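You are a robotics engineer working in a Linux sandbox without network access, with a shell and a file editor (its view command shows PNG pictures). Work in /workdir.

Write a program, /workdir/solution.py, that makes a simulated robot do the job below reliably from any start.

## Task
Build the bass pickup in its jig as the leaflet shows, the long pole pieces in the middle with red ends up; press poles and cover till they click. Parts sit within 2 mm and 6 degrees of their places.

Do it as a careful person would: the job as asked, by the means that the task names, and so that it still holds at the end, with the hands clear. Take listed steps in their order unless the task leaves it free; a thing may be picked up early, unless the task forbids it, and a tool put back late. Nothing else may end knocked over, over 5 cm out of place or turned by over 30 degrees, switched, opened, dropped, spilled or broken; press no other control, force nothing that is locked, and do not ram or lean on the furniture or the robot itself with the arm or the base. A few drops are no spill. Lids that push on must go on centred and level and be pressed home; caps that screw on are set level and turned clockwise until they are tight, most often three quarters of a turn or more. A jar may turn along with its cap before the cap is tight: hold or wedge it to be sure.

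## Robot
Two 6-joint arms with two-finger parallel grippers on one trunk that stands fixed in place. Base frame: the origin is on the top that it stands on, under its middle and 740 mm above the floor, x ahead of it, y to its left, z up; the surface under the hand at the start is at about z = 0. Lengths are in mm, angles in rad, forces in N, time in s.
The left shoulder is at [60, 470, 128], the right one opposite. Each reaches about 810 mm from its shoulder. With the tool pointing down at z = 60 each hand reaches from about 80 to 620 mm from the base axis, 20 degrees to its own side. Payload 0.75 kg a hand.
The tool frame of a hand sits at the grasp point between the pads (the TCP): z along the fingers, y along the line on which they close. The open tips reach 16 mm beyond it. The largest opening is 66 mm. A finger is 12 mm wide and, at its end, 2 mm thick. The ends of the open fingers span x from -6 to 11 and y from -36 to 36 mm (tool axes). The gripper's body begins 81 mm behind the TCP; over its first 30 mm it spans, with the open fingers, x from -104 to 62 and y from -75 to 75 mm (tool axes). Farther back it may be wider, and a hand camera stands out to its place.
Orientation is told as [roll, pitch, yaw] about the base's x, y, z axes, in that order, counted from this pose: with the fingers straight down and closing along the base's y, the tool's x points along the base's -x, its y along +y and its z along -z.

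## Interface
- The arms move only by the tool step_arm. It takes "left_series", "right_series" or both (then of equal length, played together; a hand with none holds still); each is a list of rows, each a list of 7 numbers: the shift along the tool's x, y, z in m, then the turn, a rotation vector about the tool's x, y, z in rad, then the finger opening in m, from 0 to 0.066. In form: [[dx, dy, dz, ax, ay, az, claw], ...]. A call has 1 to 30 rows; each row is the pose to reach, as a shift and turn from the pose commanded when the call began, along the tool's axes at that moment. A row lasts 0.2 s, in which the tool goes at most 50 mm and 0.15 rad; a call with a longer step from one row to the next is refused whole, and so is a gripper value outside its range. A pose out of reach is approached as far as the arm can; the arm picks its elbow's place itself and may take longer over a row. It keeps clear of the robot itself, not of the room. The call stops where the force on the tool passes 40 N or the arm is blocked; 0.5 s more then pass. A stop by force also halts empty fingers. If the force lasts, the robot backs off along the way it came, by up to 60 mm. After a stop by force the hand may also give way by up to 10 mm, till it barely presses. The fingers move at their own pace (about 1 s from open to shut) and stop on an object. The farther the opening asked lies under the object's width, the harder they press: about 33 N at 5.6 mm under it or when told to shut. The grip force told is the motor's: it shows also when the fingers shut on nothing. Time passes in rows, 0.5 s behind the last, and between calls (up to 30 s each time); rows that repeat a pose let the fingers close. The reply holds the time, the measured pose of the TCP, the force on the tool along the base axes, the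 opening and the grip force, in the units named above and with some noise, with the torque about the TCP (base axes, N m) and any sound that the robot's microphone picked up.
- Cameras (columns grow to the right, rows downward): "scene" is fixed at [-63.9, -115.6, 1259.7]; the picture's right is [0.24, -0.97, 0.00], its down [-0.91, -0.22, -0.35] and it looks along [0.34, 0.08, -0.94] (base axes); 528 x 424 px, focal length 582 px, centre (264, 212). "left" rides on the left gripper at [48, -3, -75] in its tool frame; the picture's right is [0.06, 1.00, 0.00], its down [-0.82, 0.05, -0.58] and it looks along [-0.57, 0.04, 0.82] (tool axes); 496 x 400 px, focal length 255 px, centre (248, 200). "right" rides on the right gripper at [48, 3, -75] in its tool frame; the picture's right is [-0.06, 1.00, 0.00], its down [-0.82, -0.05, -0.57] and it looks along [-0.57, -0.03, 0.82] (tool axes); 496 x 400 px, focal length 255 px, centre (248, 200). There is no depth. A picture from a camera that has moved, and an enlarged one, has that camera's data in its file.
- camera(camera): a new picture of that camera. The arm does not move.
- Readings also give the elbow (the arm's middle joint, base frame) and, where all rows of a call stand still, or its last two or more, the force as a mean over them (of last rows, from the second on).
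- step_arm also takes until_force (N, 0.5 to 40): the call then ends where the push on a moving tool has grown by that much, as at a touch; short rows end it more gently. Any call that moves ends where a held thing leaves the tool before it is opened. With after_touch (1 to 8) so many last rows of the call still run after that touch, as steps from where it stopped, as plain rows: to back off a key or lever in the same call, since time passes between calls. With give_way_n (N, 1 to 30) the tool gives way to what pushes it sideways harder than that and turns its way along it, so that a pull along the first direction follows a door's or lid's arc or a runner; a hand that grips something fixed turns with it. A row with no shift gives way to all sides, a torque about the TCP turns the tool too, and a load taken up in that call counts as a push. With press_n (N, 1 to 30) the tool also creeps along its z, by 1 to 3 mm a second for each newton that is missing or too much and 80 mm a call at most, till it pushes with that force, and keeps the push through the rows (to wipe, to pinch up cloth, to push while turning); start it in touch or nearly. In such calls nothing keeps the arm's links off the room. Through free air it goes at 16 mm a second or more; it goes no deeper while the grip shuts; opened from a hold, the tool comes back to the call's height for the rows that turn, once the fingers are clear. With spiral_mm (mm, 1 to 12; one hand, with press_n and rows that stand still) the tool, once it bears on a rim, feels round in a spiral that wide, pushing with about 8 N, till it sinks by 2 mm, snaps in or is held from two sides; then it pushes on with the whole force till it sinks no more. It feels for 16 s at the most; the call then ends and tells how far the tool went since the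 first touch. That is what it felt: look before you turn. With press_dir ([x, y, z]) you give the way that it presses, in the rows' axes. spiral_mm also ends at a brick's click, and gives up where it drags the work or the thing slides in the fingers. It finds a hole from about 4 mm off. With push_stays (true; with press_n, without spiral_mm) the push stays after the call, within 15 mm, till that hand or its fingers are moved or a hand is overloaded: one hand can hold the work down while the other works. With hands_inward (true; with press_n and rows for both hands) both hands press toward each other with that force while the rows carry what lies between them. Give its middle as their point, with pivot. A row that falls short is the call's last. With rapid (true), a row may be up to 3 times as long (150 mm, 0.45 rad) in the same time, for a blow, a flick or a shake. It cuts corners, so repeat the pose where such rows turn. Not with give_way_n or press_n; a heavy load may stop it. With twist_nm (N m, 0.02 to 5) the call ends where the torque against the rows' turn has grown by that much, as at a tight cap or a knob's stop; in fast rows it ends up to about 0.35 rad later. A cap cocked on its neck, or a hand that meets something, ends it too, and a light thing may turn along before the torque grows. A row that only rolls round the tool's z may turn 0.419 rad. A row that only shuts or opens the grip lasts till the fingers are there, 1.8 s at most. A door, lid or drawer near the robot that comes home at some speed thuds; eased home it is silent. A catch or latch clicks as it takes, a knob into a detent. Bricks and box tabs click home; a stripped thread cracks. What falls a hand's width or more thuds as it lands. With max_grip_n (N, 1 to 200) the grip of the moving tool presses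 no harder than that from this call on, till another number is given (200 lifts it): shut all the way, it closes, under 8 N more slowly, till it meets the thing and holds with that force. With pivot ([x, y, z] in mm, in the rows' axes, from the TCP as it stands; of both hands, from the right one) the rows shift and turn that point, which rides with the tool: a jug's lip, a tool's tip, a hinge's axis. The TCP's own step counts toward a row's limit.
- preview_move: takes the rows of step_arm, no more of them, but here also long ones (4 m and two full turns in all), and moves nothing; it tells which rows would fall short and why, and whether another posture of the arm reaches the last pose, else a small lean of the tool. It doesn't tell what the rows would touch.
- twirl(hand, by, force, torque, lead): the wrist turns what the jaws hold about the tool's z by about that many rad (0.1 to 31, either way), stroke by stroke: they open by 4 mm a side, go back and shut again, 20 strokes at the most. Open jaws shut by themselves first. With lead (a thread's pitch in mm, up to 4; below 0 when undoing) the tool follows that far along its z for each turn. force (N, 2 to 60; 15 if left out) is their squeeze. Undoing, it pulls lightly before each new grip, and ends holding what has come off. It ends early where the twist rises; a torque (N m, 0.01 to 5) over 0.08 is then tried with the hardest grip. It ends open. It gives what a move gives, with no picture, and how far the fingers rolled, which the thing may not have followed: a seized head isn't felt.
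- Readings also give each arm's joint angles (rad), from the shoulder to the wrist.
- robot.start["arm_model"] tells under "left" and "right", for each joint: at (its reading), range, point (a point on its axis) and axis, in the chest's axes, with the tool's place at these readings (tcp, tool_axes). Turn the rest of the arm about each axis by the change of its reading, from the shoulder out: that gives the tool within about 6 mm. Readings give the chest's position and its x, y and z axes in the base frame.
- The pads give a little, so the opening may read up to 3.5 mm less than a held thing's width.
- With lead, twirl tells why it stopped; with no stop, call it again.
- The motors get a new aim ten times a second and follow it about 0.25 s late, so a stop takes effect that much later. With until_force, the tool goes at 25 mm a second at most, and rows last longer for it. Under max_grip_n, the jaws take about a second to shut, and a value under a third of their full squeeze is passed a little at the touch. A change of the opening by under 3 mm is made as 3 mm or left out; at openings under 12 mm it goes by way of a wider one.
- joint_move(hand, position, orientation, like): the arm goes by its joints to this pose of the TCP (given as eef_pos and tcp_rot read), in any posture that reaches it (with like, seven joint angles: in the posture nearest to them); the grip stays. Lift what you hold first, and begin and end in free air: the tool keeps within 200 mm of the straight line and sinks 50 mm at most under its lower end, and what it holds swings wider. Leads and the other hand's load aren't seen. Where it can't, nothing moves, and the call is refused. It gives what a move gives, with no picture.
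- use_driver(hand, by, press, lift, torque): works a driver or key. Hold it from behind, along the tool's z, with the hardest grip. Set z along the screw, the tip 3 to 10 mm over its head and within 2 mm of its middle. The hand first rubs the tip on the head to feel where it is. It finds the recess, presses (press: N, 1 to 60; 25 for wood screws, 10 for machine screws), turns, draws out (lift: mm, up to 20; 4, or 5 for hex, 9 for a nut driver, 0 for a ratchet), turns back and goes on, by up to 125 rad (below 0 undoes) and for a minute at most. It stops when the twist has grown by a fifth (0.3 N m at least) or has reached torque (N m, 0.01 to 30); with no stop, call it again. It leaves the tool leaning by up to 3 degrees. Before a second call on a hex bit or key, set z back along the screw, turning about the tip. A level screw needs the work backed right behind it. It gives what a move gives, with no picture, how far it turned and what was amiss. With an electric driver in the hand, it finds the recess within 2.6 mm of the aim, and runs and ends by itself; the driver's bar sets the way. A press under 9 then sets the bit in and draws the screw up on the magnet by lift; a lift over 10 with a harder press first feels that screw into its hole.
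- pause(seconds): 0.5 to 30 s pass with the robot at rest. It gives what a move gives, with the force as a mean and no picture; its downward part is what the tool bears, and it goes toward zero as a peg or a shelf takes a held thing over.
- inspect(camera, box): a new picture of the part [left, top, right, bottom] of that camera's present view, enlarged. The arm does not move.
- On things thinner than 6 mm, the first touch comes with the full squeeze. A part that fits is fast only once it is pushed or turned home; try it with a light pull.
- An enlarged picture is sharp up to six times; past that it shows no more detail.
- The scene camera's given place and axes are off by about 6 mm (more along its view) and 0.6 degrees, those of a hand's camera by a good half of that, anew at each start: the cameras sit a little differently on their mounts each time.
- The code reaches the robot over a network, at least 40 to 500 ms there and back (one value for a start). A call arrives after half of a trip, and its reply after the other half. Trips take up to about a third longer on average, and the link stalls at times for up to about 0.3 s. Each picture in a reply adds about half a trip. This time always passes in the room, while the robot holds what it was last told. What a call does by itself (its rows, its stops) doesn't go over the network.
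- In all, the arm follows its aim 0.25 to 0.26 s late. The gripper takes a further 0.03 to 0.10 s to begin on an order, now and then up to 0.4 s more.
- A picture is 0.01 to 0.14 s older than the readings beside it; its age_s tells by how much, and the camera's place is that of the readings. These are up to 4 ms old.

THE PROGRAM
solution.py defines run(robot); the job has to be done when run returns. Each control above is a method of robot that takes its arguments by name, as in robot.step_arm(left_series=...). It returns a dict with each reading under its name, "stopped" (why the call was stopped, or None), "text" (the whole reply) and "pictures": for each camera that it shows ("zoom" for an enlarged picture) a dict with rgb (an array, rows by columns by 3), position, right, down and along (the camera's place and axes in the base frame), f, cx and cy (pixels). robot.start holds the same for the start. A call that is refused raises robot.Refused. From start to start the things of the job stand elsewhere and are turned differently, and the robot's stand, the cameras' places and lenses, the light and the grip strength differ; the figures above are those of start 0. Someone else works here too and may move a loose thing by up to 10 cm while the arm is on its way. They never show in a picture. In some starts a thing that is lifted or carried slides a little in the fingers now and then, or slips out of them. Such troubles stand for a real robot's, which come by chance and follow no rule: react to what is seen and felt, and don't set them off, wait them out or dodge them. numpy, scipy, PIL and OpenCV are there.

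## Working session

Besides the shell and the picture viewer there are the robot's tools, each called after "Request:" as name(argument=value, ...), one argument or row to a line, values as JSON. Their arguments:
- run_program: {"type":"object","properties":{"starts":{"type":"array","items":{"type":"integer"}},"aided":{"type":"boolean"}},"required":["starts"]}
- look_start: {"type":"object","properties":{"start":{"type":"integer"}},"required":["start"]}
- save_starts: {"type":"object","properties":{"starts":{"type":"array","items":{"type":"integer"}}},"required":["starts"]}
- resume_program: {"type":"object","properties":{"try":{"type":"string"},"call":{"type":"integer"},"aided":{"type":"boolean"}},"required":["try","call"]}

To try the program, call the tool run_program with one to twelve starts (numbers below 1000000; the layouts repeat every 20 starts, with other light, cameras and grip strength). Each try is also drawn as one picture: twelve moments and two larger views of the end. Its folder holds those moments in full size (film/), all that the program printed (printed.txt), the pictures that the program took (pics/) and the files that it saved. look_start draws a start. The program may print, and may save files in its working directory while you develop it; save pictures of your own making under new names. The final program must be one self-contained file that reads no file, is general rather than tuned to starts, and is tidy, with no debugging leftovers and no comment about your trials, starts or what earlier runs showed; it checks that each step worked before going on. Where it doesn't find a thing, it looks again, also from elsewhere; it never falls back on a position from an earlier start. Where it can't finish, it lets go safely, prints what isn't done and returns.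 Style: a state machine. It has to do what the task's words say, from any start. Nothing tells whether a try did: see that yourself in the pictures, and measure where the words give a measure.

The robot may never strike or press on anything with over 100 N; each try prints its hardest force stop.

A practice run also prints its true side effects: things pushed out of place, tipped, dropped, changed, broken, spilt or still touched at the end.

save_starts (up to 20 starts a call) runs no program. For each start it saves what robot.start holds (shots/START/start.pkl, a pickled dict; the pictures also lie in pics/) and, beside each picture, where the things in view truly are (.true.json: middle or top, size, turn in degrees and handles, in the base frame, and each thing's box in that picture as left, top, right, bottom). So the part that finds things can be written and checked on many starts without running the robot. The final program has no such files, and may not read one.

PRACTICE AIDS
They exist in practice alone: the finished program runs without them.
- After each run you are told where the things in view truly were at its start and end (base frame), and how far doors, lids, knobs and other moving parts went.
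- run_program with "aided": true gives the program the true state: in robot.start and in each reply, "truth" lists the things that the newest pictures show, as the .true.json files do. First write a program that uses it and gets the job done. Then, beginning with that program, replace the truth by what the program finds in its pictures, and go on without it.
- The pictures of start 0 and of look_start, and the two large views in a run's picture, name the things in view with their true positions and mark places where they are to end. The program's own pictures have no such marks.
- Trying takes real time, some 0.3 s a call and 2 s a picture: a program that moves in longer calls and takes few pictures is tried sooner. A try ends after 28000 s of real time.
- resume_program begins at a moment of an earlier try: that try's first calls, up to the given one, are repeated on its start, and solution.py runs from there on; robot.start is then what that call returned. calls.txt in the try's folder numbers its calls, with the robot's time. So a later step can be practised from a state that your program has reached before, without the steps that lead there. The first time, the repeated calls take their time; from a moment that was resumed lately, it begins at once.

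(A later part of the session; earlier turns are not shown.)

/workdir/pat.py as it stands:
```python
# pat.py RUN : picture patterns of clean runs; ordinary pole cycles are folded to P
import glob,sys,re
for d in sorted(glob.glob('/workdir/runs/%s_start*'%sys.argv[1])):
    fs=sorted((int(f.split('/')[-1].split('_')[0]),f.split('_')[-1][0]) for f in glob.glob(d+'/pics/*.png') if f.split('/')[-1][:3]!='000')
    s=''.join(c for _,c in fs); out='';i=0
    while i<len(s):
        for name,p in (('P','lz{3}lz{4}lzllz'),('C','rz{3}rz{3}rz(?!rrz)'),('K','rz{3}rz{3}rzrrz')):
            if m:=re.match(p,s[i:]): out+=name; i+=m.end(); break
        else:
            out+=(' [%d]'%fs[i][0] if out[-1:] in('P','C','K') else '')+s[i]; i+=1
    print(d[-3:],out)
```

View /workdir/tmp/m.png

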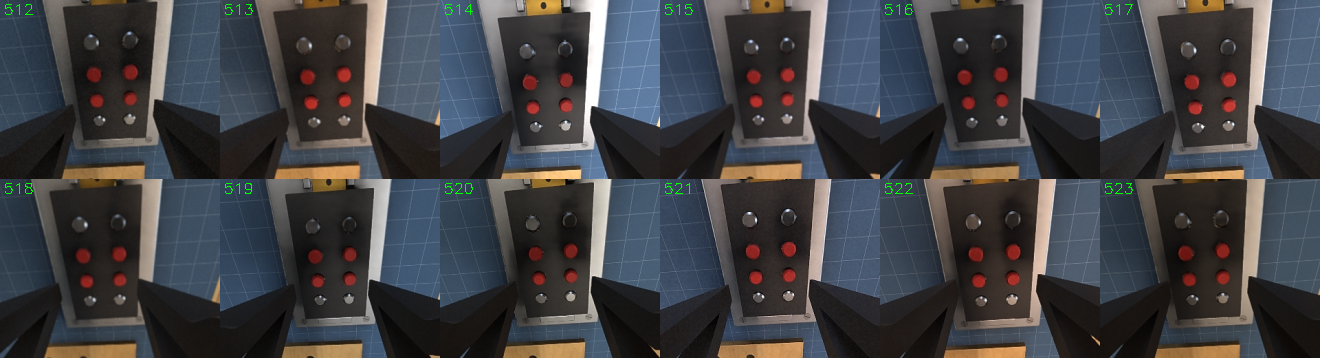

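```bash
cd /workdir && python3 - <<'E'
import glob,cv2,numpy as np
num=lambda f:int(f.split('/')[-1].split('_')[0])
rows=[]
def row(s,start,n=8):
    fs=[f for f in sorted(glob.glob('/workdir/runs/054_start%d/pics/*.png'%s),key=num) if num(f)>0]
    pat=''.join(f.split('_')[-1][0] for f in fs)
    i=pat.index(start[0])+start[1] if isinstance(start,tuple) else [k for k,f in enumerate(fs) if num(f)>=start][0]
    ims=[]
    for f in fs[i:i+n]:
        im=cv2.resize(cv2.imread(f),(186,150),interpolation=cv2.INTER_AREA); cv2.putText(im,'%d %s'%(s,f.split('/')[-1][:-4]),(3,12),0,.4,(0,255,0),1); ims.append(im)
    rows.append(np.hstack(ims))
row(514,('rzzzrrrzz',1)); row(515,994); row(520,927); row(517,('lzzzzlzlzllz',3)); row(523,905)
cv2.imwrite('/workdir/tmp/m.png',np.vstack(rows))
E
```

```text
(no output)
```

View /workdir/tmp/m.png

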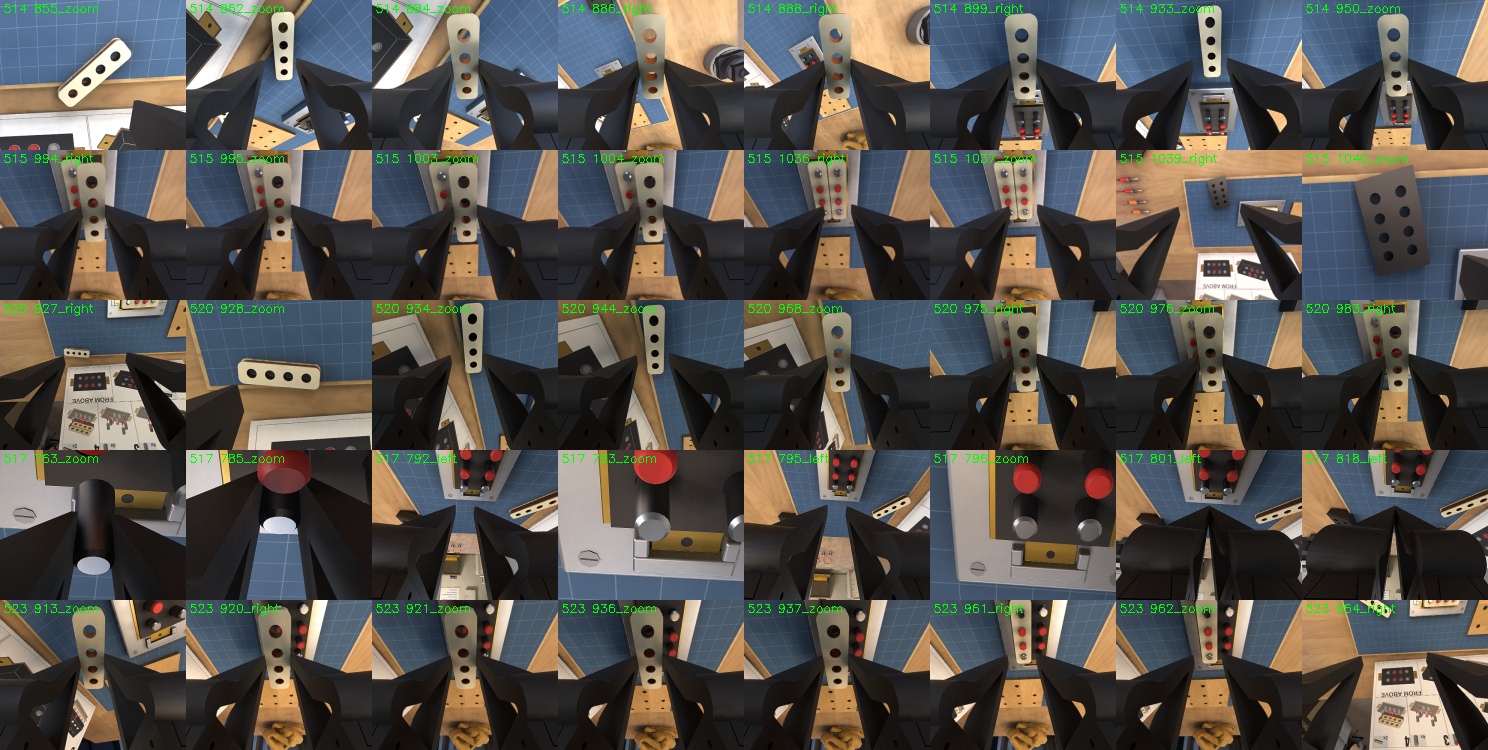

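```bash
cd /workdir && cmp solution.py tmp/final_054.py
```

```text
(no output)
```

Request:
run_program(
  starts=[524,525,526,527,528,529,530,531,537,541,543,554],
)

```text
start 524: the program ran to its end; ended at 1010 s after 1151 calls; force stops 0; side effects: none; picture: runs/055_start524/film.png
truly, at the start (base frame, mm): pickup coil middle [442.0, -180.0, 18.0], turned -105.0 degrees; pickup coil middle [449.0, -29.0, 18.0], turned 97.0 degrees; short pole piece middle [380.0, 165.0, 23.0], turned -90.0 degrees; long pole piece middle [425.0, 165.0, 25.0], turned -90.0 degrees; long pole piece middle [335.0, 165.0, 25.0], turned -90.0 degrees; short pole piece middle [380.0, 81.0, 23.0], turned -90.0 degrees; short pole piece middle [425.0, 81.0, 23.0], turned -90.0 degrees; long pole piece middle [380.0, 123.0, 25.0], turned -90.0 degrees; long pole piece middle [425.0, 123.0, 25.0], turned -90.0 degrees; short pole piece middle [335.0, 123.0, 23.0], turned -90.0 degrees; pickup cover middle [222.0, -201.0, 21.0], turned -150.0 degrees; pickup baseplate middle [345.0, -50.0, 29.0], turned -90.0 degrees; pickup project board middle [365.0, -50.0, 16.0], turned -90.0 degrees; pickup leaflet middle [631.0, -51.0, 133.0], turned -87.0 degrees; tour t-shirt middle [364.0, 436.0, 35.0], its own corners (two of the hem, then the upper outer ends) [[388.0, 376.0, 1.0], [341.0, 427.0, 1.0], [375.0, 542.0, 1.0], [403.0, 460.0, 1.0]], the middle of its top edge [386.0, 452.0, 77.0], 17% lying open
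truly, at the end (base frame, mm): pickup coil middle [357.0, -50.0, 39.0], turned -90.0 degrees; pickup coil middle [333.0, -50.0, 39.0], turned 90.0 degrees; short pole piece middle [357.0, -78.0, 39.0], turned -74.0 degrees; long pole piece middle [332.0, -40.0, 41.0], turned -88.0 degrees; long pole piece middle [357.0, -40.0, 41.0], turned -90.0 degrees; short pole piece middle [357.0, -21.0, 39.0], turned -90.0 degrees; short pole piece middle [332.0, -21.0, 39.0], turned -91.0 degrees; long pole piece middle [357.0, -59.0, 41.0], turned -90.0 degrees; long pole piece middle [332.0, -59.0, 41.0], turned -91.0 degrees; short pole piece middle [332.0, -78.0, 39.0], turned -90.0 degrees; pickup cover middle [345.0, -50.0, 38.0], turned -90.0 degrees; tour t-shirt middle [364.0, 436.0, 35.0], its own corners (two of the hem, then the upper outer ends) [[388.0, 376.0, 1.0], [341.0, 427.0, 1.0], [375.0, 542.0, 1.0], [403.0, 460.0, 1.0]], the middle of its top edge [386.0, 452.0, 77.0], 17% lying open; orange patch plug middle [292.0, -489.0, 7.0], turned 172.0 degrees; orange patch plug middle [328.0, -489.0, 7.0], turned 11.0 degrees; red patch plug middle [253.0, -489.0, 7.0], turned 8.0 degrees; orange patch lead middle [310.0, -600.0, 3.0]

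start 525: the program ran to its end; ended at 939 s after 1141 calls; force stops 0; side effects: none; picture: runs/055_start525/film.png
truly, at the start (base frame, mm): pickup coil middle [452.0, 27.0, 18.0], turned 11.0 degrees; pickup coil middle [468.0, -190.0, 18.0], turned 105.0 degrees; short pole piece middle [380.0, 215.0, 23.0], turned -90.0 degrees; long pole piece middle [425.0, 215.0, 25.0], turned -90.0 degrees; long pole piece middle [335.0, 215.0, 25.0], turned -90.0 degrees; short pole piece middle [380.0, 131.0, 23.0], turned -90.0 degrees; short pole piece middle [425.0, 131.0, 23.0], turned -90.0 degrees; long pole piece middle [380.0, 173.0, 25.0], turned -90.0 degrees; long pole piece middle [425.0, 173.0, 25.0], turned -90.0 degrees; short pole piece middle [335.0, 173.0, 23.0], turned -90.0 degrees; pickup cover middle [205.0, -116.0, 18.0], turned 111.0 degrees; pickup baseplate middle [345.0, 0.0, 29.0], turned -90.0 degrees; pickup project board middle [365.0, 0.0, 16.0], turned -90.0 degrees; tour t-shirt middle [364.0, 486.0, 35.0], its own corners (two of the hem, then the upper outer ends) [[388.0, 426.0, 1.0], [341.0, 477.0, 1.0], [375.0, 592.0, 1.0], [403.0, 510.0, 1.0]], the middle of its top edge [386.0, 502.0, 77.0], 17% lying open; pickup leaflet middle [636.0, -20.0, 133.0], turned -90.0 degrees
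truly, at the end (base frame, mm): pickup coil middle [332.0, 0.0, 39.0], turned -90.0 degrees; pickup coil middle [356.0, 1.0, 39.0], turned 90.0 degrees; short pole piece middle [356.0, -28.0, 39.0], turned -90.0 degrees; long pole piece middle [331.0, 10.0, 41.0], turned -90.0 degrees; long pole piece middle [356.0, 10.0, 41.0], turned -89.0 degrees; short pole piece middle [356.0, 29.0, 39.0], turned -90.0 degrees; short pole piece middle [331.0, 29.0, 39.0], turned -91.0 degrees; long pole piece middle [356.0, -9.0, 41.0], turned -89.0 degrees; long pole piece middle [331.0, -9.0, 41.0], turned -89.0 degrees; short pole piece middle [331.0, -28.0, 39.0], turned -90.0 degrees; pickup cover middle [344.0, 0.0, 38.0], turned 91.0 degrees; tour t-shirt middle [364.0, 486.0, 35.0], its own corners (two of the hem, then the upper outer ends) [[388.0, 426.0, 1.0], [341.0, 477.0, 1.0], [375.0, 592.0, 1.0], [403.0, 510.0, 1.0]], the middle of its top edge [386.0, 502.0, 77.0], 17% lying open; orange patch plug middle [292.0, -439.0, 7.0], turned 172.0 degrees; red patch plug middle [253.0, -439.0, 7.0], turned 8.0 degrees; orange patch plug middle [328.0, -439.0, 7.0], turned 11.0 degrees; red patch plug middle [217.0, -439.0, 7.0], turned 155.0 degrees
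A long pole is down and was pressed firmly, but no click was heard.

start 526: the program ran to its end; ended at 1140 s after 1119 calls; force stops 0; side effects: none; picture: runs/055_start526/film.png
truly, at the start (base frame, mm): pickup coil middle [450.0, -73.0, 18.0], turned -48.0 degrees; pickup coil middle [441.0, -209.0, 18.0], turned -10.0 degrees; short pole piece middle [380.0, 165.0, 23.0], turned -90.0 degrees; long pole piece middle [425.0, 165.0, 25.0], turned -90.0 degrees; long pole piece middle [335.0, 165.0, 25.0], turned -90.0 degrees; short pole piece middle [380.0, 81.0, 23.0], turned -90.0 degrees; short pole piece middle [425.0, 81.0, 23.0], turned -90.0 degrees; long pole piece middle [380.0, 123.0, 25.0], turned -90.0 degrees; long pole piece middle [425.0, 123.0, 25.0], turned -90.0 degrees; short pole piece middle [335.0, 123.0, 23.0], turned -90.0 degrees; pickup cover middle [211.0, -236.0, 19.0], turned -77.0 degrees; pickup baseplate middle [345.0, -50.0, 29.0], turned -90.0 degrees; pickup project board middle [365.0, -50.0, 16.0], turned -90.0 degrees; tour t-shirt middle [364.0, 436.0, 35.0], its own corners (two of the hem, then the upper outer ends) [[388.0, 376.0, 1.0], [341.0, 427.0, 1.0], [375.0, 542.0, 1.0], [403.0, 460.0, 1.0]], the middle of its top edge [386.0, 452.0, 77.0], 17% lying open; pickup leaflet middle [627.0, 38.0, 133.0], turned -89.0 degrees
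truly, at the end (base frame, mm): pickup coil middle [333.0, -50.0, 39.0], turned -90.0 degrees; pickup coil middle [358.0, -50.0, 39.0], turned 90.0 degrees; short pole piece middle [358.0, -79.0, 39.0], turned -91.0 degrees; long pole piece middle [333.0, -41.0, 41.0], turned -90.0 degrees; long pole piece middle [358.0, -41.0, 41.0], turned -88.0 degrees; short pole piece middle [358.0, -22.0, 39.0], turned -89.0 degrees; short pole piece middle [333.0, -22.0, 39.0], turned -89.0 degrees; long pole piece middle [358.0, -60.0, 41.0], turned -91.0 degrees; long pole piece middle [333.0, -60.0, 41.0], turned -90.0 degrees; short pole piece middle [333.0, -79.0, 39.0], turned -90.0 degrees; pickup cover middle [345.0, -50.0, 38.0], turned -90.0 degrees; tour t-shirt middle [364.0, 436.0, 35.0], its own corners (two of the hem, then the upper outer ends) [[388.0, 376.0, 1.0], [341.0, 427.0, 1.0], [375.0, 542.0, 1.0], [403.0, 460.0, 1.0]], the middle of its top edge [386.0, 452.0, 77.0], 17% lying open; orange patch plug middle [292.0, -489.0, 7.0], turned 172.0 degrees; red patch plug middle [253.0, -489.0, 7.0], turned 8.0 degrees; orange patch plug middle [328.0, -489.0, 7.0], turned 11.0 degrees; pickup baseplate middle [345.0, -50.0, 29.0], turned -90.0 degrees

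start 527: the program ran to its end; ended at 1059 s after 1114 calls; force stops 0; side effects: none; picture: runs/055_start527/film.png
truly, at the start (base frame, mm): pickup coil middle [481.0, 10.0, 18.0], turned -10.0 degrees; pickup coil middle [378.0, -215.0, 18.0], turned -95.0 degrees; short pole piece middle [380.0, 165.0, 23.0], turned -90.0 degrees; long pole piece middle [425.0, 165.0, 25.0], turned -90.0 degrees; long pole piece middle [335.0, 165.0, 25.0], turned -90.0 degrees; short pole piece middle [380.0, 81.0, 23.0], turned -90.0 degrees; short pole piece middle [425.0, 81.0, 23.0], turned -90.0 degrees; long pole piece middle [380.0, 123.0, 25.0], turned -90.0 degrees; long pole piece middle [425.0, 123.0, 25.0], turned -90.0 degrees; short pole piece middle [335.0, 123.0, 23.0], turned -90.0 degrees; pickup cover middle [258.0, -202.0, 22.0], turned 108.0 degrees; pickup baseplate middle [345.0, -50.0, 29.0], turned -90.0 degrees; pickup project board middle [365.0, -50.0, 16.0], turned -90.0 degrees; tour t-shirt middle [364.0, 436.0, 35.0], its own corners (two of the hem, then the upper outer ends) [[388.0, 376.0, 1.0], [341.0, 427.0, 1.0], [375.0, 542.0, 1.0], [403.0, 461.0, 1.0]], the middle of its top edge [386.0, 452.0, 77.0], 17% lying open; pickup leaflet middle [635.0, -50.0, 133.0], turned -90.0 degrees
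truly, at the end (base frame, mm): pickup coil middle [332.0, -51.0, 39.0], turned -89.0 degrees; pickup coil middle [356.0, -50.0, 39.0], turned -89.0 degrees; short pole piece middle [357.0, -79.0, 39.0], turned -89.0 degrees; long pole piece middle [332.0, -41.0, 41.0], turned -89.0 degrees; long pole piece middle [357.0, -41.0, 41.0], turned -87.0 degrees; short pole piece middle [357.0, -22.0, 39.0], turned -90.0 degrees; short pole piece middle [332.0, -22.0, 39.0], turned -90.0 degrees; long pole piece middle [332.0, -60.0, 41.0], turned -89.0 degrees; long pole piece middle [357.0, -60.0, 41.0], turned -83.0 degrees; short pole piece middle [332.0, -79.0, 39.0], turned -88.0 degrees; pickup cover middle [344.0, -50.0, 38.0], turned 91.0 degrees; tour t-shirt middle [364.0, 436.0, 35.0], its own corners (two of the hem, then the upper outer ends) [[388.0, 376.0, 1.0], [341.0, 427.0, 1.0], [375.0, 542.0, 1.0], [403.0, 461.0, 1.0]], the middle of its top edge [386.0, 452.0, 77.0], 17% lying open; orange patch plug middle [292.0, -489.0, 7.0], turned 172.0 degrees; red patch plug middle [253.0, -489.0, 7.0], turned 8.0 degrees; orange patch plug middle [328.0, -489.0, 7.0], turned 11.0 degrees; pickup baseplate middle [344.0, -50.0, 29.0], turned -89.0 degrees

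start 528: the program ran to its end; ended at 1252 s after 1079 calls; force stops 0; side effects: none; picture: runs/055_start528/film.png
truly, at the start (base frame, mm): pickup coil middle [330.0, -308.0, 18.0], turned -49.0 degrees; pickup coil middle [430.0, -168.0, 18.0], turned 143.0 degrees; short pole piece middle [330.0, 115.0, 23.0], turned -90.0 degrees; long pole piece middle [375.0, 115.0, 25.0], turned -90.0 degrees; long pole piece middle [285.0, 115.0, 25.0], turned -90.0 degrees; short pole piece middle [330.0, 31.0, 23.0], turned -90.0 degrees; short pole piece middle [375.0, 31.0, 23.0], turned -90.0 degrees; long pole piece middle [330.0, 73.0, 25.0], turned -90.0 degrees; long pole piece middle [375.0, 73.0, 25.0], turned -90.0 degrees; short pole piece middle [285.0, 73.0, 23.0], turned -90.0 degrees; pickup cover middle [197.0, -210.0, 22.0], turned 44.0 degrees; pickup baseplate middle [295.0, -100.0, 29.0], turned -90.0 degrees; pickup project board middle [315.0, -100.0, 16.0], turned -90.0 degrees; pickup leaflet middle [591.0, -99.0, 133.0], turned -90.0 degrees; tour t-shirt middle [314.0, 386.0, 35.0], its own corners (two of the hem, then the upper outer ends) [[338.0, 326.0, 1.0], [291.0, 377.0, 1.0], [325.0, 492.0, 1.0], [353.0, 410.0, 1.0]], the middle of its top edge [336.0, 402.0, 77.0], 17% lying open; orange patch plug middle [278.0, -539.0, 7.0], turned 11.0 degrees
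truly, at the end (base frame, mm): pickup coil middle [282.0, -99.0, 39.0], turned 90.0 degrees; pickup coil middle [307.0, -100.0, 39.0], turned 90.0 degrees; short pole piece middle [307.0, -128.0, 39.0], turned -89.0 degrees; long pole piece middle [282.0, -90.0, 41.0], turned -90.0 degrees; long pole piece middle [307.0, -90.0, 41.0], turned -89.0 degrees; short pole piece middle [307.0, -71.0, 39.0], turned -89.0 degrees; short pole piece middle [282.0, -71.0, 39.0], turned -90.0 degrees; long pole piece middle [307.0, -109.0, 41.0], turned -90.0 degrees; long pole piece middle [282.0, -109.0, 41.0], turned -90.0 degrees; short pole piece middle [282.0, -128.0, 39.0], turned -90.0 degrees; pickup cover middle [295.0, -100.0, 38.0], turned 90.0 degrees; tour t-shirt middle [314.0, 386.0, 35.0], its own corners (two of the hem, then the upper outer ends) [[338.0, 326.0, 1.0], [291.0, 377.0, 1.0], [325.0, 492.0, 1.0], [353.0, 410.0, 1.0]], the middle of its top edge [336.0, 402.0, 77.0], 17% lying open; pickup baseplate middle [295.0, -100.0, 29.0], turned -90.0 degrees; orange patch plug middle [278.0, -539.0, 7.0], turned 11.0 degrees; orange patch plug middle [242.0, -539.0, 7.0], turned 172.0 degrees; pickup project board middle [315.0, -100.0, 16.0], turned -90.0 degrees

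start 529: the program ran to its end; ended at 1165 s after 1117 calls; force stops 0; side effects: none; picture: runs/055_start529/film.png
truly, at the start (base frame, mm): pickup coil middle [401.0, -192.0, 18.0], turned 20.0 degrees; pickup coil middle [477.0, 5.0, 18.0], turned -169.0 degrees; short pole piece middle [380.0, 165.0, 23.0], turned -90.0 degrees; long pole piece middle [425.0, 165.0, 25.0], turned -90.0 degrees; long pole piece middle [335.0, 165.0, 25.0], turned -90.0 degrees; short pole piece middle [380.0, 81.0, 23.0], turned -90.0 degrees; short pole piece middle [425.0, 81.0, 23.0], turned -90.0 degrees; long pole piece middle [380.0, 123.0, 25.0], turned -90.0 degrees; long pole piece middle [425.0, 123.0, 25.0], turned -90.0 degrees; short pole piece middle [335.0, 123.0, 23.0], turned -90.0 degrees; pickup cover middle [266.0, -284.0, 22.0], turned 180.0 degrees; pickup baseplate middle [345.0, -50.0, 29.0], turned -90.0 degrees; pickup project board middle [365.0, -50.0, 16.0], turned -90.0 degrees; pickup leaflet middle [637.0, -37.0, 133.0], turned -89.0 degrees; tour t-shirt middle [364.0, 436.0, 35.0], its own corners (two of the hem, then the upper outer ends) [[388.0, 376.0, 1.0], [341.0, 427.0, 1.0], [375.0, 542.0, 1.0], [403.0, 460.0, 1.0]], the middle of its top edge [386.0, 452.0, 77.0], 17% lying open
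truly, at the end (base frame, mm): pickup coil middle [357.0, -49.0, 39.0], turned 90.0 degrees; pickup coil middle [332.0, -49.0, 39.0], turned -90.0 degrees; short pole piece middle [357.0, -78.0, 39.0], turned -93.0 degrees; long pole piece middle [332.0, -40.0, 41.0], turned -89.0 degrees; long pole piece middle [357.0, -40.0, 41.0], turned -89.0 degrees; short pole piece middle [357.0, -21.0, 39.0], turned -90.0 degrees; short pole piece middle [332.0, -21.0, 39.0], turned -90.0 degrees; long pole piece middle [357.0, -59.0, 41.0], turned -90.0 degrees; long pole piece middle [332.0, -59.0, 41.0], turned -90.0 degrees; short pole piece middle [332.0, -78.0, 39.0], turned -108.0 degrees; pickup cover middle [345.0, -49.0, 38.0], turned -89.0 degrees; tour t-shirt middle [364.0, 436.0, 35.0], its own corners (two of the hem, then the upper outer ends) [[388.0, 376.0, 1.0], [341.0, 427.0, 1.0], [375.0, 542.0, 1.0], [403.0, 460.0, 1.0]], the middle of its top edge [386.0, 452.0, 77.0], 17% lying open; red patch plug middle [253.0, -489.0, 7.0], turned 8.0 degrees; orange patch plug middle [292.0, -489.0, 7.0], turned 172.0 degrees; red patch plug middle [217.0, -489.0, 7.0], turned 155.0 degrees; orange patch plug middle [328.0, -489.0, 7.0], turned 11.0 degrees

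start 530: the program ran to its end; ended at 1225 s after 1205 calls; force stops 0; side effects: none; picture: runs/055_start530/film.png
truly, at the start (base frame, mm): pickup coil middle [487.0, -133.0, 18.0], turned 127.0 degrees; pickup coil middle [468.0, 90.0, 18.0], turned 100.0 degrees; short pole piece middle [380.0, 165.0, 23.0], turned -90.0 degrees; long pole piece middle [425.0, 165.0, 25.0], turned -90.0 degrees; long pole piece middle [335.0, 165.0, 25.0], turned -90.0 degrees; short pole piece middle [380.0, 81.0, 23.0], turned -90.0 degrees; short pole piece middle [425.0, 81.0, 23.0], turned -90.0 degrees; long pole piece middle [380.0, 123.0, 25.0], turned -90.0 degrees; long pole piece middle [425.0, 123.0, 25.0], turned -90.0 degrees; short pole piece middle [335.0, 123.0, 23.0], turned -90.0 degrees; pickup baseplate middle [345.0, -50.0, 29.0], turned -90.0 degrees; pickup project board middle [365.0, -50.0, 16.0], turned -90.0 degrees; pickup leaflet middle [635.0, -50.0, 133.0], turned -90.0 degrees; tour t-shirt middle [364.0, 436.0, 35.0], its own corners (two of the hem, then the upper outer ends) [[388.0, 376.0, 1.0], [341.0, 427.0, 1.0], [375.0, 542.0, 1.0], [403.0, 460.0, 1.0]], the middle of its top edge [386.0, 452.0, 77.0], 17% lying open
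truly, at the end (base frame, mm): pickup coil middle [358.0, -50.0, 39.0], turned 91.0 degrees; pickup coil middle [333.0, -50.0, 39.0], turned 90.0 degrees; short pole piece middle [358.0, -79.0, 39.0], turned -90.0 degrees; long pole piece middle [333.0, -41.0, 41.0], turned -70.0 degrees; long pole piece middle [358.0, -41.0, 41.0], turned -89.0 degrees; short pole piece middle [358.0, -22.0, 39.0], turned -90.0 degrees; short pole piece middle [333.0, -22.0, 39.0], turned -90.0 degrees; long pole piece middle [358.0, -60.0, 41.0], turned -90.0 degrees; long pole piece middle [333.0, -60.0, 41.0], turned -112.0 degrees; short pole piece middle [333.0, -79.0, 39.0], turned -72.0 degrees; pickup cover middle [345.0, -50.0, 38.0], turned -89.0 degrees; tour t-shirt middle [364.0, 436.0, 35.0], its own corners (two of the hem, then the upper outer ends) [[388.0, 376.0, 1.0], [341.0, 427.0, 1.0], [375.0, 542.0, 1.0], [403.0, 460.0, 1.0]], the middle of its top edge [386.0, 452.0, 77.0], 17% lying open; orange patch plug middle [292.0, -489.0, 7.0], turned 172.0 degrees; orange patch plug middle [328.0, -489.0, 7.0], turned 11.0 degrees; red patch plug middle [253.0, -489.0, 7.0], turned 8.0 degrees; red patch plug middle [217.0, -489.0, 7.0], turned 155.0 degrees

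start 531: the program ran to its end; ended at 1003 s after 1061 calls; force stops 0; side effects: none; picture: runs/055_start531/film.png
truly, at the start (base frame, mm): pickup coil middle [386.0, -209.0, 18.0], turned -78.0 degrees; pickup coil middle [443.0, -30.0, 18.0], turned 90.0 degrees; short pole piece middle [380.0, 165.0, 23.0], turned -90.0 degrees; long pole piece middle [425.0, 165.0, 25.0], turned -90.0 degrees; long pole piece middle [335.0, 165.0, 25.0], turned -90.0 degrees; short pole piece middle [380.0, 81.0, 23.0], turned -90.0 degrees; short pole piece middle [425.0, 81.0, 23.0], turned -90.0 degrees; long pole piece middle [380.0, 123.0, 25.0], turned -90.0 degrees; long pole piece middle [425.0, 123.0, 25.0], turned -90.0 degrees; short pole piece middle [335.0, 123.0, 23.0], turned -90.0 degrees; pickup cover middle [237.0, -278.0, 22.0], turned -21.0 degrees; pickup baseplate middle [345.0, -50.0, 29.0], turned -90.0 degrees; pickup project board middle [365.0, -50.0, 16.0], turned -90.0 degrees; pickup leaflet middle [629.0, 65.0, 133.0], turned -91.0 degrees; tour t-shirt middle [364.0, 436.0, 35.0], its own corners (two of the hem, then the upper outer ends) [[388.0, 376.0, 1.0], [341.0, 427.0, 1.0], [375.0, 542.0, 1.0], [403.0, 460.0, 1.0]], the middle of its top edge [386.0, 452.0, 77.0], 17% lying open; orange patch plug middle [328.0, -489.0, 7.0], turned 11.0 degrees
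truly, at the end (base frame, mm): pickup coil middle [357.0, -50.0, 39.0], turned -89.0 degrees; pickup coil middle [333.0, -49.0, 39.0], turned 90.0 degrees; short pole piece middle [357.0, -78.0, 39.0], turned -103.0 degrees; long pole piece middle [332.0, -40.0, 41.0], turned -89.0 degrees; long pole piece middle [357.0, -40.0, 41.0], turned -76.0 degrees; short pole piece middle [357.0, -21.0, 39.0], turned -89.0 degrees; short pole piece middle [332.0, -21.0, 39.0], turned -88.0 degrees; long pole piece middle [357.0, -59.0, 41.0], turned -90.0 degrees; long pole piece middle [332.0, -59.0, 41.0], turned -79.0 degrees; short pole piece middle [332.0, -78.0, 39.0], turned -89.0 degrees; pickup cover middle [345.0, -50.0, 38.0], turned 90.0 degrees; tour t-shirt middle [364.0, 436.0, 35.0], its own corners (two of the hem, then the upper outer ends) [[388.0, 376.0, 1.0], [341.0, 427.0, 1.0], [375.0, 542.0, 1.0], [403.0, 460.0, 1.0]], the middle of its top edge [386.0, 452.0, 77.0], 17% lying open; orange patch plug middle [328.0, -489.0, 7.0], turned 11.0 degrees; orange patch plug middle [292.0, -489.0, 7.0], turned 172.0 degrees; red patch plug middle [253.0, -489.0, 7.0], turned 8.0 degrees; red patch plug middle [217.0, -489.0, 7.0], turned 155.0 degrees

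start 537: the program ran to its end; ended at 1118 s after 1202 calls; force stops 0; side effects: none; picture: runs/055_start537/film.png
truly, at the start (base frame, mm): pickup coil middle [471.0, -142.0, 18.0], turned -133.0 degrees; pickup coil middle [448.0, -261.0, 18.0], turned 12.0 degrees; short pole piece middle [380.0, 165.0, 23.0], turned -90.0 degrees; long pole piece middle [425.0, 165.0, 25.0], turned -90.0 degrees; long pole piece middle [335.0, 165.0, 25.0], turned -90.0 degrees; short pole piece middle [380.0, 81.0, 23.0], turned -90.0 degrees; short pole piece middle [425.0, 81.0, 23.0], turned -90.0 degrees; long pole piece middle [380.0, 123.0, 25.0], turned -90.0 degrees; long pole piece middle [459.0, 93.0, 17.0], turned -18.0 degrees; short pole piece middle [335.0, 123.0, 23.0], turned -90.0 degrees; pickup cover middle [205.0, -245.0, 17.0], turned 88.0 degrees; pickup baseplate middle [345.0, -50.0, 29.0], turned -90.0 degrees; pickup project board middle [365.0, -50.0, 16.0], turned -90.0 degrees; pickup leaflet middle [641.0, -78.0, 133.0], turned -89.0 degrees; tour t-shirt middle [364.0, 436.0, 35.0], its own corners (two of the hem, then the upper outer ends) [[388.0, 376.0, 1.0], [341.0, 427.0, 1.0], [375.0, 542.0, 1.0], [403.0, 460.0, 1.0]], the middle of its top edge [386.0, 452.0, 77.0], 17% lying open
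truly, at the end (base frame, mm): pickup coil middle [358.0, -50.0, 39.0], turned -90.0 degrees; pickup coil middle [333.0, -49.0, 39.0], turned 90.0 degrees; short pole piece middle [358.0, -78.0, 39.0], turned -89.0 degrees; long pole piece middle [358.0, -40.0, 41.0], turned -90.0 degrees; long pole piece middle [333.0, -59.0, 41.0], turned -90.0 degrees; short pole piece middle [358.0, -21.0, 39.0], turned -88.0 degrees; short pole piece middle [333.0, -21.0, 39.0], turned -90.0 degrees; long pole piece middle [358.0, -59.0, 41.0], turned -89.0 degrees; long pole piece middle [333.0, -40.0, 41.0], turned 55.0 degrees; short pole piece middle [333.0, -78.0, 39.0], turned -90.0 degrees; pickup cover middle [345.0, -50.0, 38.0], turned 90.0 degrees; tour t-shirt middle [364.0, 436.0, 35.0], its own corners (two of the hem, then the upper outer ends) [[388.0, 376.0, 1.0], [341.0, 427.0, 1.0], [375.0, 542.0, 1.0], [403.0, 460.0, 1.0]], the middle of its top edge [386.0, 452.0, 77.0], 17% lying open; orange patch plug middle [292.0, -489.0, 7.0], turned 172.0 degrees; orange patch plug middle [328.0, -489.0, 7.0], turned 11.0 degrees; pickup baseplate middle [345.0, -50.0, 29.0], turned -90.0 degrees; orange patch lead middle [310.0, -600.0, 3.0]

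start 541: the program ran to its end; ended at 991 s after 1076 calls; force stops 0; side effects: none; picture: runs/055_start541/film.png
truly, at the start (base frame, mm): pickup coil middle [455.0, 8.0, 18.0], turned -61.0 degrees; pickup coil middle [449.0, -99.0, 18.0], turned -15.0 degrees; short pole piece middle [380.0, 165.0, 23.0], turned -90.0 degrees; long pole piece middle [425.0, 165.0, 25.0], turned -90.0 degrees; long pole piece middle [335.0, 165.0, 25.0], turned -90.0 degrees; short pole piece middle [380.0, 81.0, 23.0], turned -90.0 degrees; short pole piece middle [425.0, 81.0, 23.0], turned -90.0 degrees; long pole piece middle [380.0, 123.0, 25.0], turned -90.0 degrees; long pole piece middle [425.0, 123.0, 25.0], turned -90.0 degrees; short pole piece middle [335.0, 123.0, 23.0], turned -90.0 degrees; pickup cover middle [226.0, -181.0, 22.0], turned -127.0 degrees; pickup baseplate middle [345.0, -50.0, 29.0], turned -90.0 degrees; pickup project board middle [365.0, -50.0, 16.0], turned -90.0 degrees; pickup leaflet middle [627.0, -70.0, 133.0], turned -90.0 degrees; tour t-shirt middle [364.0, 436.0, 35.0], its own corners (two of the hem, then the upper outer ends) [[388.0, 376.0, 1.0], [341.0, 427.0, 1.0], [375.0, 542.0, 1.0], [403.0, 460.0, 1.0]], the middle of its top edge [386.0, 452.0, 77.0], 17% lying open
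truly, at the end (base frame, mm): pickup coil middle [332.0, -49.0, 39.0], turned -90.0 degrees; pickup coil middle [358.0, -49.0, 39.0], turned 90.0 degrees; short pole piece middle [357.0, -78.0, 39.0], turned -88.0 degrees; long pole piece middle [332.0, -40.0, 41.0], turned -90.0 degrees; long pole piece middle [357.0, -40.0, 41.0], turned -89.0 degrees; short pole piece middle [357.0, -21.0, 39.0], turned -89.0 degrees; short pole piece middle [332.0, -21.0, 39.0], turned -106.0 degrees; long pole piece middle [357.0, -59.0, 41.0], turned -90.0 degrees; long pole piece middle [332.0, -59.0, 41.0], turned -89.0 degrees; short pole piece middle [332.0, -78.0, 39.0], turned -90.0 degrees; pickup cover middle [345.0, -49.0, 38.0], turned -90.0 degrees; tour t-shirt middle [364.0, 436.0, 35.0], its own corners (two of the hem, then the upper outer ends) [[388.0, 376.0, 1.0], [341.0, 427.0, 1.0], [375.0, 542.0, 1.0], [403.0, 460.0, 1.0]], the middle of its top edge [386.0, 452.0, 77.0], 17% lying open; orange patch plug middle [292.0, -489.0, 7.0], turned 172.0 degrees; orange patch plug middle [328.0, -489.0, 7.0], turned 11.0 degrees; red patch plug middle [253.0, -489.0, 7.0], turned 8.0 degrees; red patch plug middle [217.0, -489.0, 7.0], turned 155.0 degrees

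start 543: the program ran to its end; ended at 919 s after 1052 calls; force stops 0; side effects: none; picture: runs/055_start543/film.png
truly, at the start (base frame, mm): pickup coil middle [424.0, -179.0, 18.0], turned -121.0 degrees; pickup coil middle [429.0, -33.0, 18.0], turned 65.0 degrees; short pole piece middle [380.0, 165.0, 23.0], turned -90.0 degrees; long pole piece middle [425.0, 165.0, 25.0], turned -90.0 degrees; long pole piece middle [335.0, 165.0, 25.0], turned -90.0 degrees; short pole piece middle [380.0, 81.0, 23.0], turned -90.0 degrees; short pole piece middle [425.0, 81.0, 23.0], turned -90.0 degrees; long pole piece middle [380.0, 123.0, 25.0], turned -90.0 degrees; long pole piece middle [425.0, 123.0, 25.0], turned -90.0 degrees; short pole piece middle [335.0, 123.0, 23.0], turned -90.0 degrees; pickup cover middle [214.0, -196.0, 20.0], turned -143.0 degrees; pickup baseplate middle [345.0, -50.0, 29.0], turned -90.0 degrees; pickup project board middle [365.0, -50.0, 16.0], turned -90.0 degrees; tour t-shirt middle [364.0, 436.0, 35.0], its own corners (two of the hem, then the upper outer ends) [[388.0, 376.0, 1.0], [341.0, 427.0, 1.0], [375.0, 542.0, 1.0], [403.0, 460.0, 1.0]], the middle of its top edge [386.0, 452.0, 77.0], 17% lying open; pickup leaflet middle [625.0, -38.0, 133.0], turned -88.0 degrees; orange patch plug middle [328.0, -489.0, 7.0], turned 11.0 degrees
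truly, at the end (base frame, mm): pickup coil middle [357.0, -49.0, 39.0], turned -90.0 degrees; pickup coil middle [332.0, -50.0, 39.0], turned 90.0 degrees; short pole piece middle [357.0, -78.0, 39.0], turned -89.0 degrees; long pole piece middle [332.0, -40.0, 41.0], turned -89.0 degrees; long pole piece middle [357.0, -40.0, 41.0], turned -88.0 degrees; short pole piece middle [357.0, -21.0, 39.0], turned -90.0 degrees; short pole piece middle [332.0, -21.0, 39.0], turned -89.0 degrees; long pole piece middle [357.0, -59.0, 41.0], turned -90.0 degrees; long pole piece middle [332.0, -59.0, 41.0], turned -86.0 degrees; short pole piece middle [332.0, -78.0, 39.0], turned -96.0 degrees; pickup cover middle [345.0, -49.0, 38.0], turned -90.0 degrees; tour t-shirt middle [364.0, 436.0, 35.0], its own corners (two of the hem, then the upper outer ends) [[388.0, 376.0, 1.0], [341.0, 427.0, 1.0], [375.0, 542.0, 1.0], [403.0, 460.0, 1.0]], the middle of its top edge [386.0, 452.0, 77.0], 17% lying open; orange patch plug middle [292.0, -489.0, 7.0], turned 172.0 degrees; orange patch plug middle [328.0, -489.0, 7.0], turned 11.0 degrees; red patch plug middle [253.0, -489.0, 7.0], turned 8.0 degrees; red patch plug middle [217.0, -489.0, 7.0], turned 155.0 degrees

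start 554: the program ran to its end; ended at 1219 s after 1110 calls; force stops 0; side effects: none; picture: runs/055_start554/film.png
truly, at the start (base frame, mm): pickup coil middle [483.0, 96.0, 18.0], turned 126.0 degrees; pickup coil middle [489.0, -98.0, 18.0], turned -48.0 degrees; short pole piece middle [380.0, 165.0, 23.0], turned -90.0 degrees; long pole piece middle [425.0, 165.0, 25.0], turned -90.0 degrees; long pole piece middle [335.0, 165.0, 25.0], turned -90.0 degrees; short pole piece middle [380.0, 81.0, 23.0], turned -90.0 degrees; short pole piece middle [425.0, 81.0, 23.0], turned -90.0 degrees; long pole piece middle [380.0, 123.0, 25.0], turned -90.0 degrees; long pole piece middle [425.0, 123.0, 25.0], turned -90.0 degrees; short pole piece middle [335.0, 123.0, 23.0], turned -90.0 degrees; pickup cover middle [261.0, -304.0, 22.0], turned -102.0 degrees; pickup baseplate middle [345.0, -50.0, 29.0], turned -90.0 degrees; pickup project board middle [365.0, -50.0, 16.0], turned -90.0 degrees; pickup leaflet middle [635.0, -50.0, 133.0], turned -90.0 degrees; tour t-shirt middle [364.0, 436.0, 35.0], its own corners (two of the hem, then the upper outer ends) [[388.0, 376.0, 1.0], [341.0, 427.0, 1.0], [375.0, 542.0, 1.0], [403.0, 460.0, 1.0]], the middle of its top edge [386.0, 452.0, 77.0], 17% lying open
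truly, at the end (base frame, mm): pickup coil middle [333.0, -50.0, 39.0], turned 90.0 degrees; pickup coil middle [358.0, -50.0, 39.0], turned -90.0 degrees; short pole piece middle [358.0, -79.0, 39.0], turned -90.0 degrees; long pole piece middle [333.0, -41.0, 41.0], turned -90.0 degrees; long pole piece middle [358.0, -41.0, 41.0], turned -90.0 degrees; short pole piece middle [358.0, -22.0, 39.0], turned -90.0 degrees; short pole piece middle [333.0, -22.0, 39.0], turned -90.0 degrees; long pole piece middle [358.0, -60.0, 41.0], turned -90.0 degrees; long pole piece middle [333.0, -60.0, 41.0], turned -90.0 degrees; short pole piece middle [333.0, -79.0, 39.0], turned -88.0 degrees; pickup cover middle [345.0, -50.0, 38.0], turned -90.0 degrees; tour t-shirt middle [364.0, 436.0, 35.0], its own corners (two of the hem, then the upper outer ends) [[388.0, 376.0, 1.0], [341.0, 427.0, 1.0], [375.0, 542.0, 1.0], [403.0, 460.0, 1.0]], the middle of its top edge [386.0, 452.0, 77.0], 17% lying open; orange patch plug middle [292.0, -489.0, 7.0], turned 172.0 degrees; orange patch plug middle [328.0, -489.0, 7.0], turned 11.0 degrees; red patch plug middle [253.0, -489.0, 7.0], turned 8.0 degrees; orange patch lead middle [310.0, -600.0, 3.0]
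```

```bash
cd /workdir && cmp solution.py tmp/final_054.py && echo same; grep . runs/055_start*/printed.txt; python3 pat.py 055 | cut -c1-330; grep -c joint_move runs/055_start*/calls.txt | sed 's/runs.055_start//; s/.calls.txt//' | tr '\n' ' '
```

```text
same
runs/055_start525/printed.txt:A long pole is down and was pressed firmly, but no click was heard.
524 zrrrrrrzllllllPPPP [449]lzzzlzzzzlzzzzlzllzlzzzlzzzzzlzzzzzlzzzzlzP [827]lzzzzlzlzzzzlzllzC [1020]rzzzrzrzzzrzK
525 zrrrrrrzllllllPPPP [455]lzllzlzzzzlzzzzlzllzP [693]lzzzzzzlzzzzlzllzlzzzzzzzlzzzzlzllzrzzzrzrzzzrzrzzzlzzzlzrzzzlzzzlzrrz
526 zrrrrrrzllllllPPPPP [559]lzzzzlzzzzlzllzlzzzzzlzzzzlzzzzlzllzlzzzzlzzzzlzllzCC [1069]rzzzrzrzzzrzrrz
527 zrrrrrrzlllllllzzzzlzzzzlzzzzlzllzPPPPP [664]lzzzzlzzzzlzllzlzzzzzlzzzzlzzzzlzllzC [989]rzzzlzzzlzK
528 zrrrrrrrrzlllllllzzzlzzzzlzzzzlzllzPP [394]lzzzzlzzzzlzllzP [594]lzzzzzlzzzzlzllzlzzzzlzzzzlzllzlzzzzlzzzzlzllzCCK
529 zrrrrrrzllllllPPPPP [542]lzzzzzlzlzzzzlzllzlzzzzlzzzzlzllzlzzzzzlzzzzlzllzrzzzrzzzzrzzzrzrzzzzrzrzzzrzK
530 zrrrrrrzllllllPP [257]lzzzlzzzzlzzzzlzllzP [495]lzzzlzzzzzlzzzzlzllzlzzzzzlzzzzlzllzP [839]lzzzzzlzzzzlzllzK [1054]rzzzzzzlzzzlzrzzzrzrzzzrzrrz
531 zrrrrrrzllllllPPPP [432]lzzzzlzzzzlzzzzlzllzlzzzzlzzzzlzllzlzzzzlzzzzlzllzlzzzzzzzlzzzzlzllzCCK
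537 zrrrrrrzllllllPPP [343]lzlzzlllzzllzzlzzzzlzllzlzzzzlzzzzlzllzlzzzzlzzzzlzllzlzzzzlzzzzlzllzlzzzzlzzzzlzllzCC [1118]rzzzrzK
541 zrrrrrrzllllllPP [245]lzzzlzzzzlzzzzlzllzPP [558]lzzzzzlzzzzlzllzlzzzzlzzzzlzllzlzzzzzzlzzzzlzllzrzzzzrzzzrzrzzzlzzzlzK
543 zrrrrrrzllllllPPPPPP [640]lzzzzlzzzzlzllzlzzzzzlzzzzlzllzCCK
554 zrrrrrrzllllllPPPPP [533]lzzzzlzzzzlzllzlzzzzlzzzzlzllzlzzzzzlzzzzlzllzrzzzrzzzzrzrzzzrzrzzrzzzzzzrzzzzzzzzrzzzlzzzlzK
524:1 525:2 526:0 527:0 528:0 529:0 530:0 531:0 537:0 541:0 543:0 554:0 
```

```bash
cd /workdir && cmp solution.py tmp/final_054.py && echo same && wc -l solution.py && grep -n "print(\|open(\|truth" solution.py; ls runs | tail -30; grep -n joint_move runs/05[45]_start*/calls.txt | cut -c1-250; cat fp.py
```

```text
same
1750 solution.py
1676:                print(f"A {part.name} is down and was pressed firmly, but no click was heard.")
1749:        print(f"Stopped: {trouble}.  Not done: {left}.")
053_start1055
053_start1067
053_start1074
053_start1075
053_start1093
053_start404
054_start512
054_start513
054_start514
054_start515
054_start516
054_start517
054_start518
054_start519
054_start520
054_start521
054_start522
054_start523
055_start524
055_start525
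055_start526
055_start527
055_start528
055_start529
055_start530
055_start531
055_start537
055_start541
055_start543
055_start554
runs/055_start524/calls.txt:992:992 870.0 s joint_move
runs/055_start525/calls.txt:458:458 368.4 s joint_move
runs/055_start525/calls.txt:1056:1056 864.6 s joint_move
# fp.py RUN_startS first last [cols] : pictures of a clean run by number
import glob,cv2,sys,numpy as np
num=lambda f:int(f.split('/')[-1].split('_')[0])
fs=[f for f in sorted(glob.glob('/workdir/runs/%s/pics/*.png'%sys.argv[1]),key=num) if int(sys.argv[2])<=num(f)<=int(sys.argv[3])]
c=int(sys.argv[4]) if len(sys.argv)>4 else 4; w=1320//c; h=w*400//496
ims=[]
for f in fs:
    im=cv2.resize(cv2.imread(f),(w,h),interpolation=cv2.INTER_AREA); cv2.putText(im,f.split('/')[-1][:-4],(3,12),0,.4,(0,255,0),1); ims.append(im)
ims+=[0*ims[0]]*(-len(ims)%c)
cv2.imwrite('/workdir/tmp/m.png',np.vstack([np.hstack(ims[k:k+c]) for k in range(0,len(ims),c)]))
```

```bash
cd /workdir && for d in runs/054_start* runs/055_start*; do echo "== $d"; cat $d/printed.txt | head -10; done; ls runs/055_start524 | head -20; head -5 runs/055_start524/calls.txt | cut -c1-300
```

```text
== runs/054_start512
== runs/054_start513
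== runs/054_start514
== runs/054_start515
== runs/054_start516
== runs/054_start517
== runs/054_start518
== runs/054_start519
== runs/054_start520
== runs/054_start521
== runs/054_start522
== runs/054_start523
== runs/055_start524
== runs/055_start525
A long pole is down and was pressed firmly, but no click was heard.
== runs/055_start526
== runs/055_start527
== runs/055_start528
== runs/055_start529
== runs/055_start530
== runs/055_start531
== runs/055_start537
== runs/055_start541
== runs/055_start543
== runs/055_start554
calls.txt
film
film.png
pics
printed.txt
solution.py
1 1.8 s step_arm
2 4.3 s step_arm
3 4.4 s inspect
4 6.7 s step_arm
5 6.9 s camera
```

```bash
cd /workdir && grep -n "joint_move" -B22 -A12 solution.py | sed -n 1,120p; sed -n 975,1005p runs/055_start524/calls.txt; ls runs/055_start524/pics | grep png | sort -n | awk -F_ '$1>940 && $1<1040' | tr '\n' ' '
```

```text
1023-
1024-    # Moves
1025-
1026-    def play(self, path):
1027-        """Commands a list of poses, one a row.  Tells whether it ran to its end."""
1028-        back = self.command.inverse()
1029-        rows = [[float(x) for x in (*back(pose.p) / 1000, *turn_of(back.R @ pose.R).round(7),
1030-                                    self.opening / 1000)] for pose in path]
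1031-        self.take(self.ask(self.robot.step_arm, **{self.side + "_series": rows}))
1032-        self.command = path[-1]
1033-        off = self.command.inverse() @ self.reading
1034-        if (self.reply["stopped"] or "out of reach" in self.reply["text"]
1035-                or np.linalg.norm(off.p) > 60 or np.linalg.norm(turn_of(off.R)) > 0.14):
1036-            self.command, self.adrift = self.reading, True
1037-            return False
1038-        return True
1039-
1040-    def anchor(self):
1041-        """Commands a pose outright, a little higher and nearer: after a stop the last one isn't known."""
1042-        aim = self.reading.shifted(15 * UP - 15 * self.outward(self.reading.p))
1043-        angles = Rotation.from_matrix(aim.R @ DOWN_POSE).as_euler("xyz")
1044-        try:
1045:            self.take(self.ask(self.robot.joint_move, hand=self.side, position=aim.p.tolist(),
1046-                               orientation=angles.tolist(), like=list(self.reply[self.side + "_joint angles"])))
1047-        except self.robot.Refused:
1048-            return
1049-        self.command, self.adrift = aim, False
1050-
1051-    def straight(self, end, step=30.0):
1052-        start = self.command
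1053-        yaw = (self.swing(end) - self.swing(start)) * UP
1054-        tilt, shift = turn_of(end.R @ (turn(yaw) @ start.R).T), end.p - start.p
1055-        angle = np.linalg.norm(yaw) + np.linalg.norm(tilt)
1056-        count = int(np.ceil(max(np.linalg.norm(shift) / step, angle / 0.14, 1)))
1057-        return [Pose(turn(s * tilt) @ turn(s * yaw) @ start.R, start.p + s * shift)
975 854.7 s step_arm
976 855.5 s step_arm
977 856.4 s step_arm
978 857.3 s step_arm
979 858.2 s step_arm
980 859.1 s step_arm
981 859.9 s step_arm
982 860.8 s step_arm
983 862.1 s step_arm
984 863.0 s step_arm
985 863.8 s step_arm
986 864.7 s step_arm
987 865.6 s step_arm
988 866.5 s step_arm
989 867.3 s step_arm
990 868.6 s step_arm
991 868.8 s inspect
992 870.0 s joint_move
993 871.4 s step_arm
994 872.3 s step_arm
995 873.2 s step_arm
996 874.1 s step_arm
997 874.9 s step_arm
998 875.8 s step_arm
999 876.7 s step_arm
1000 876.8 s camera
1001 877.1 s inspect
1002 878.1 s step_arm
1003 879.0 s step_arm
1004 879.9 s step_arm
1005 880.8 s step_arm
943_right.png 944_zoom.png 953_zoom.png 972_zoom.png 978_right.png 979_zoom.png 985_zoom.png 986_zoom.png 1017_right.png 1018_zoom.png 1020_right.png 1021_zoom.png 1029_zoom.png 
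```

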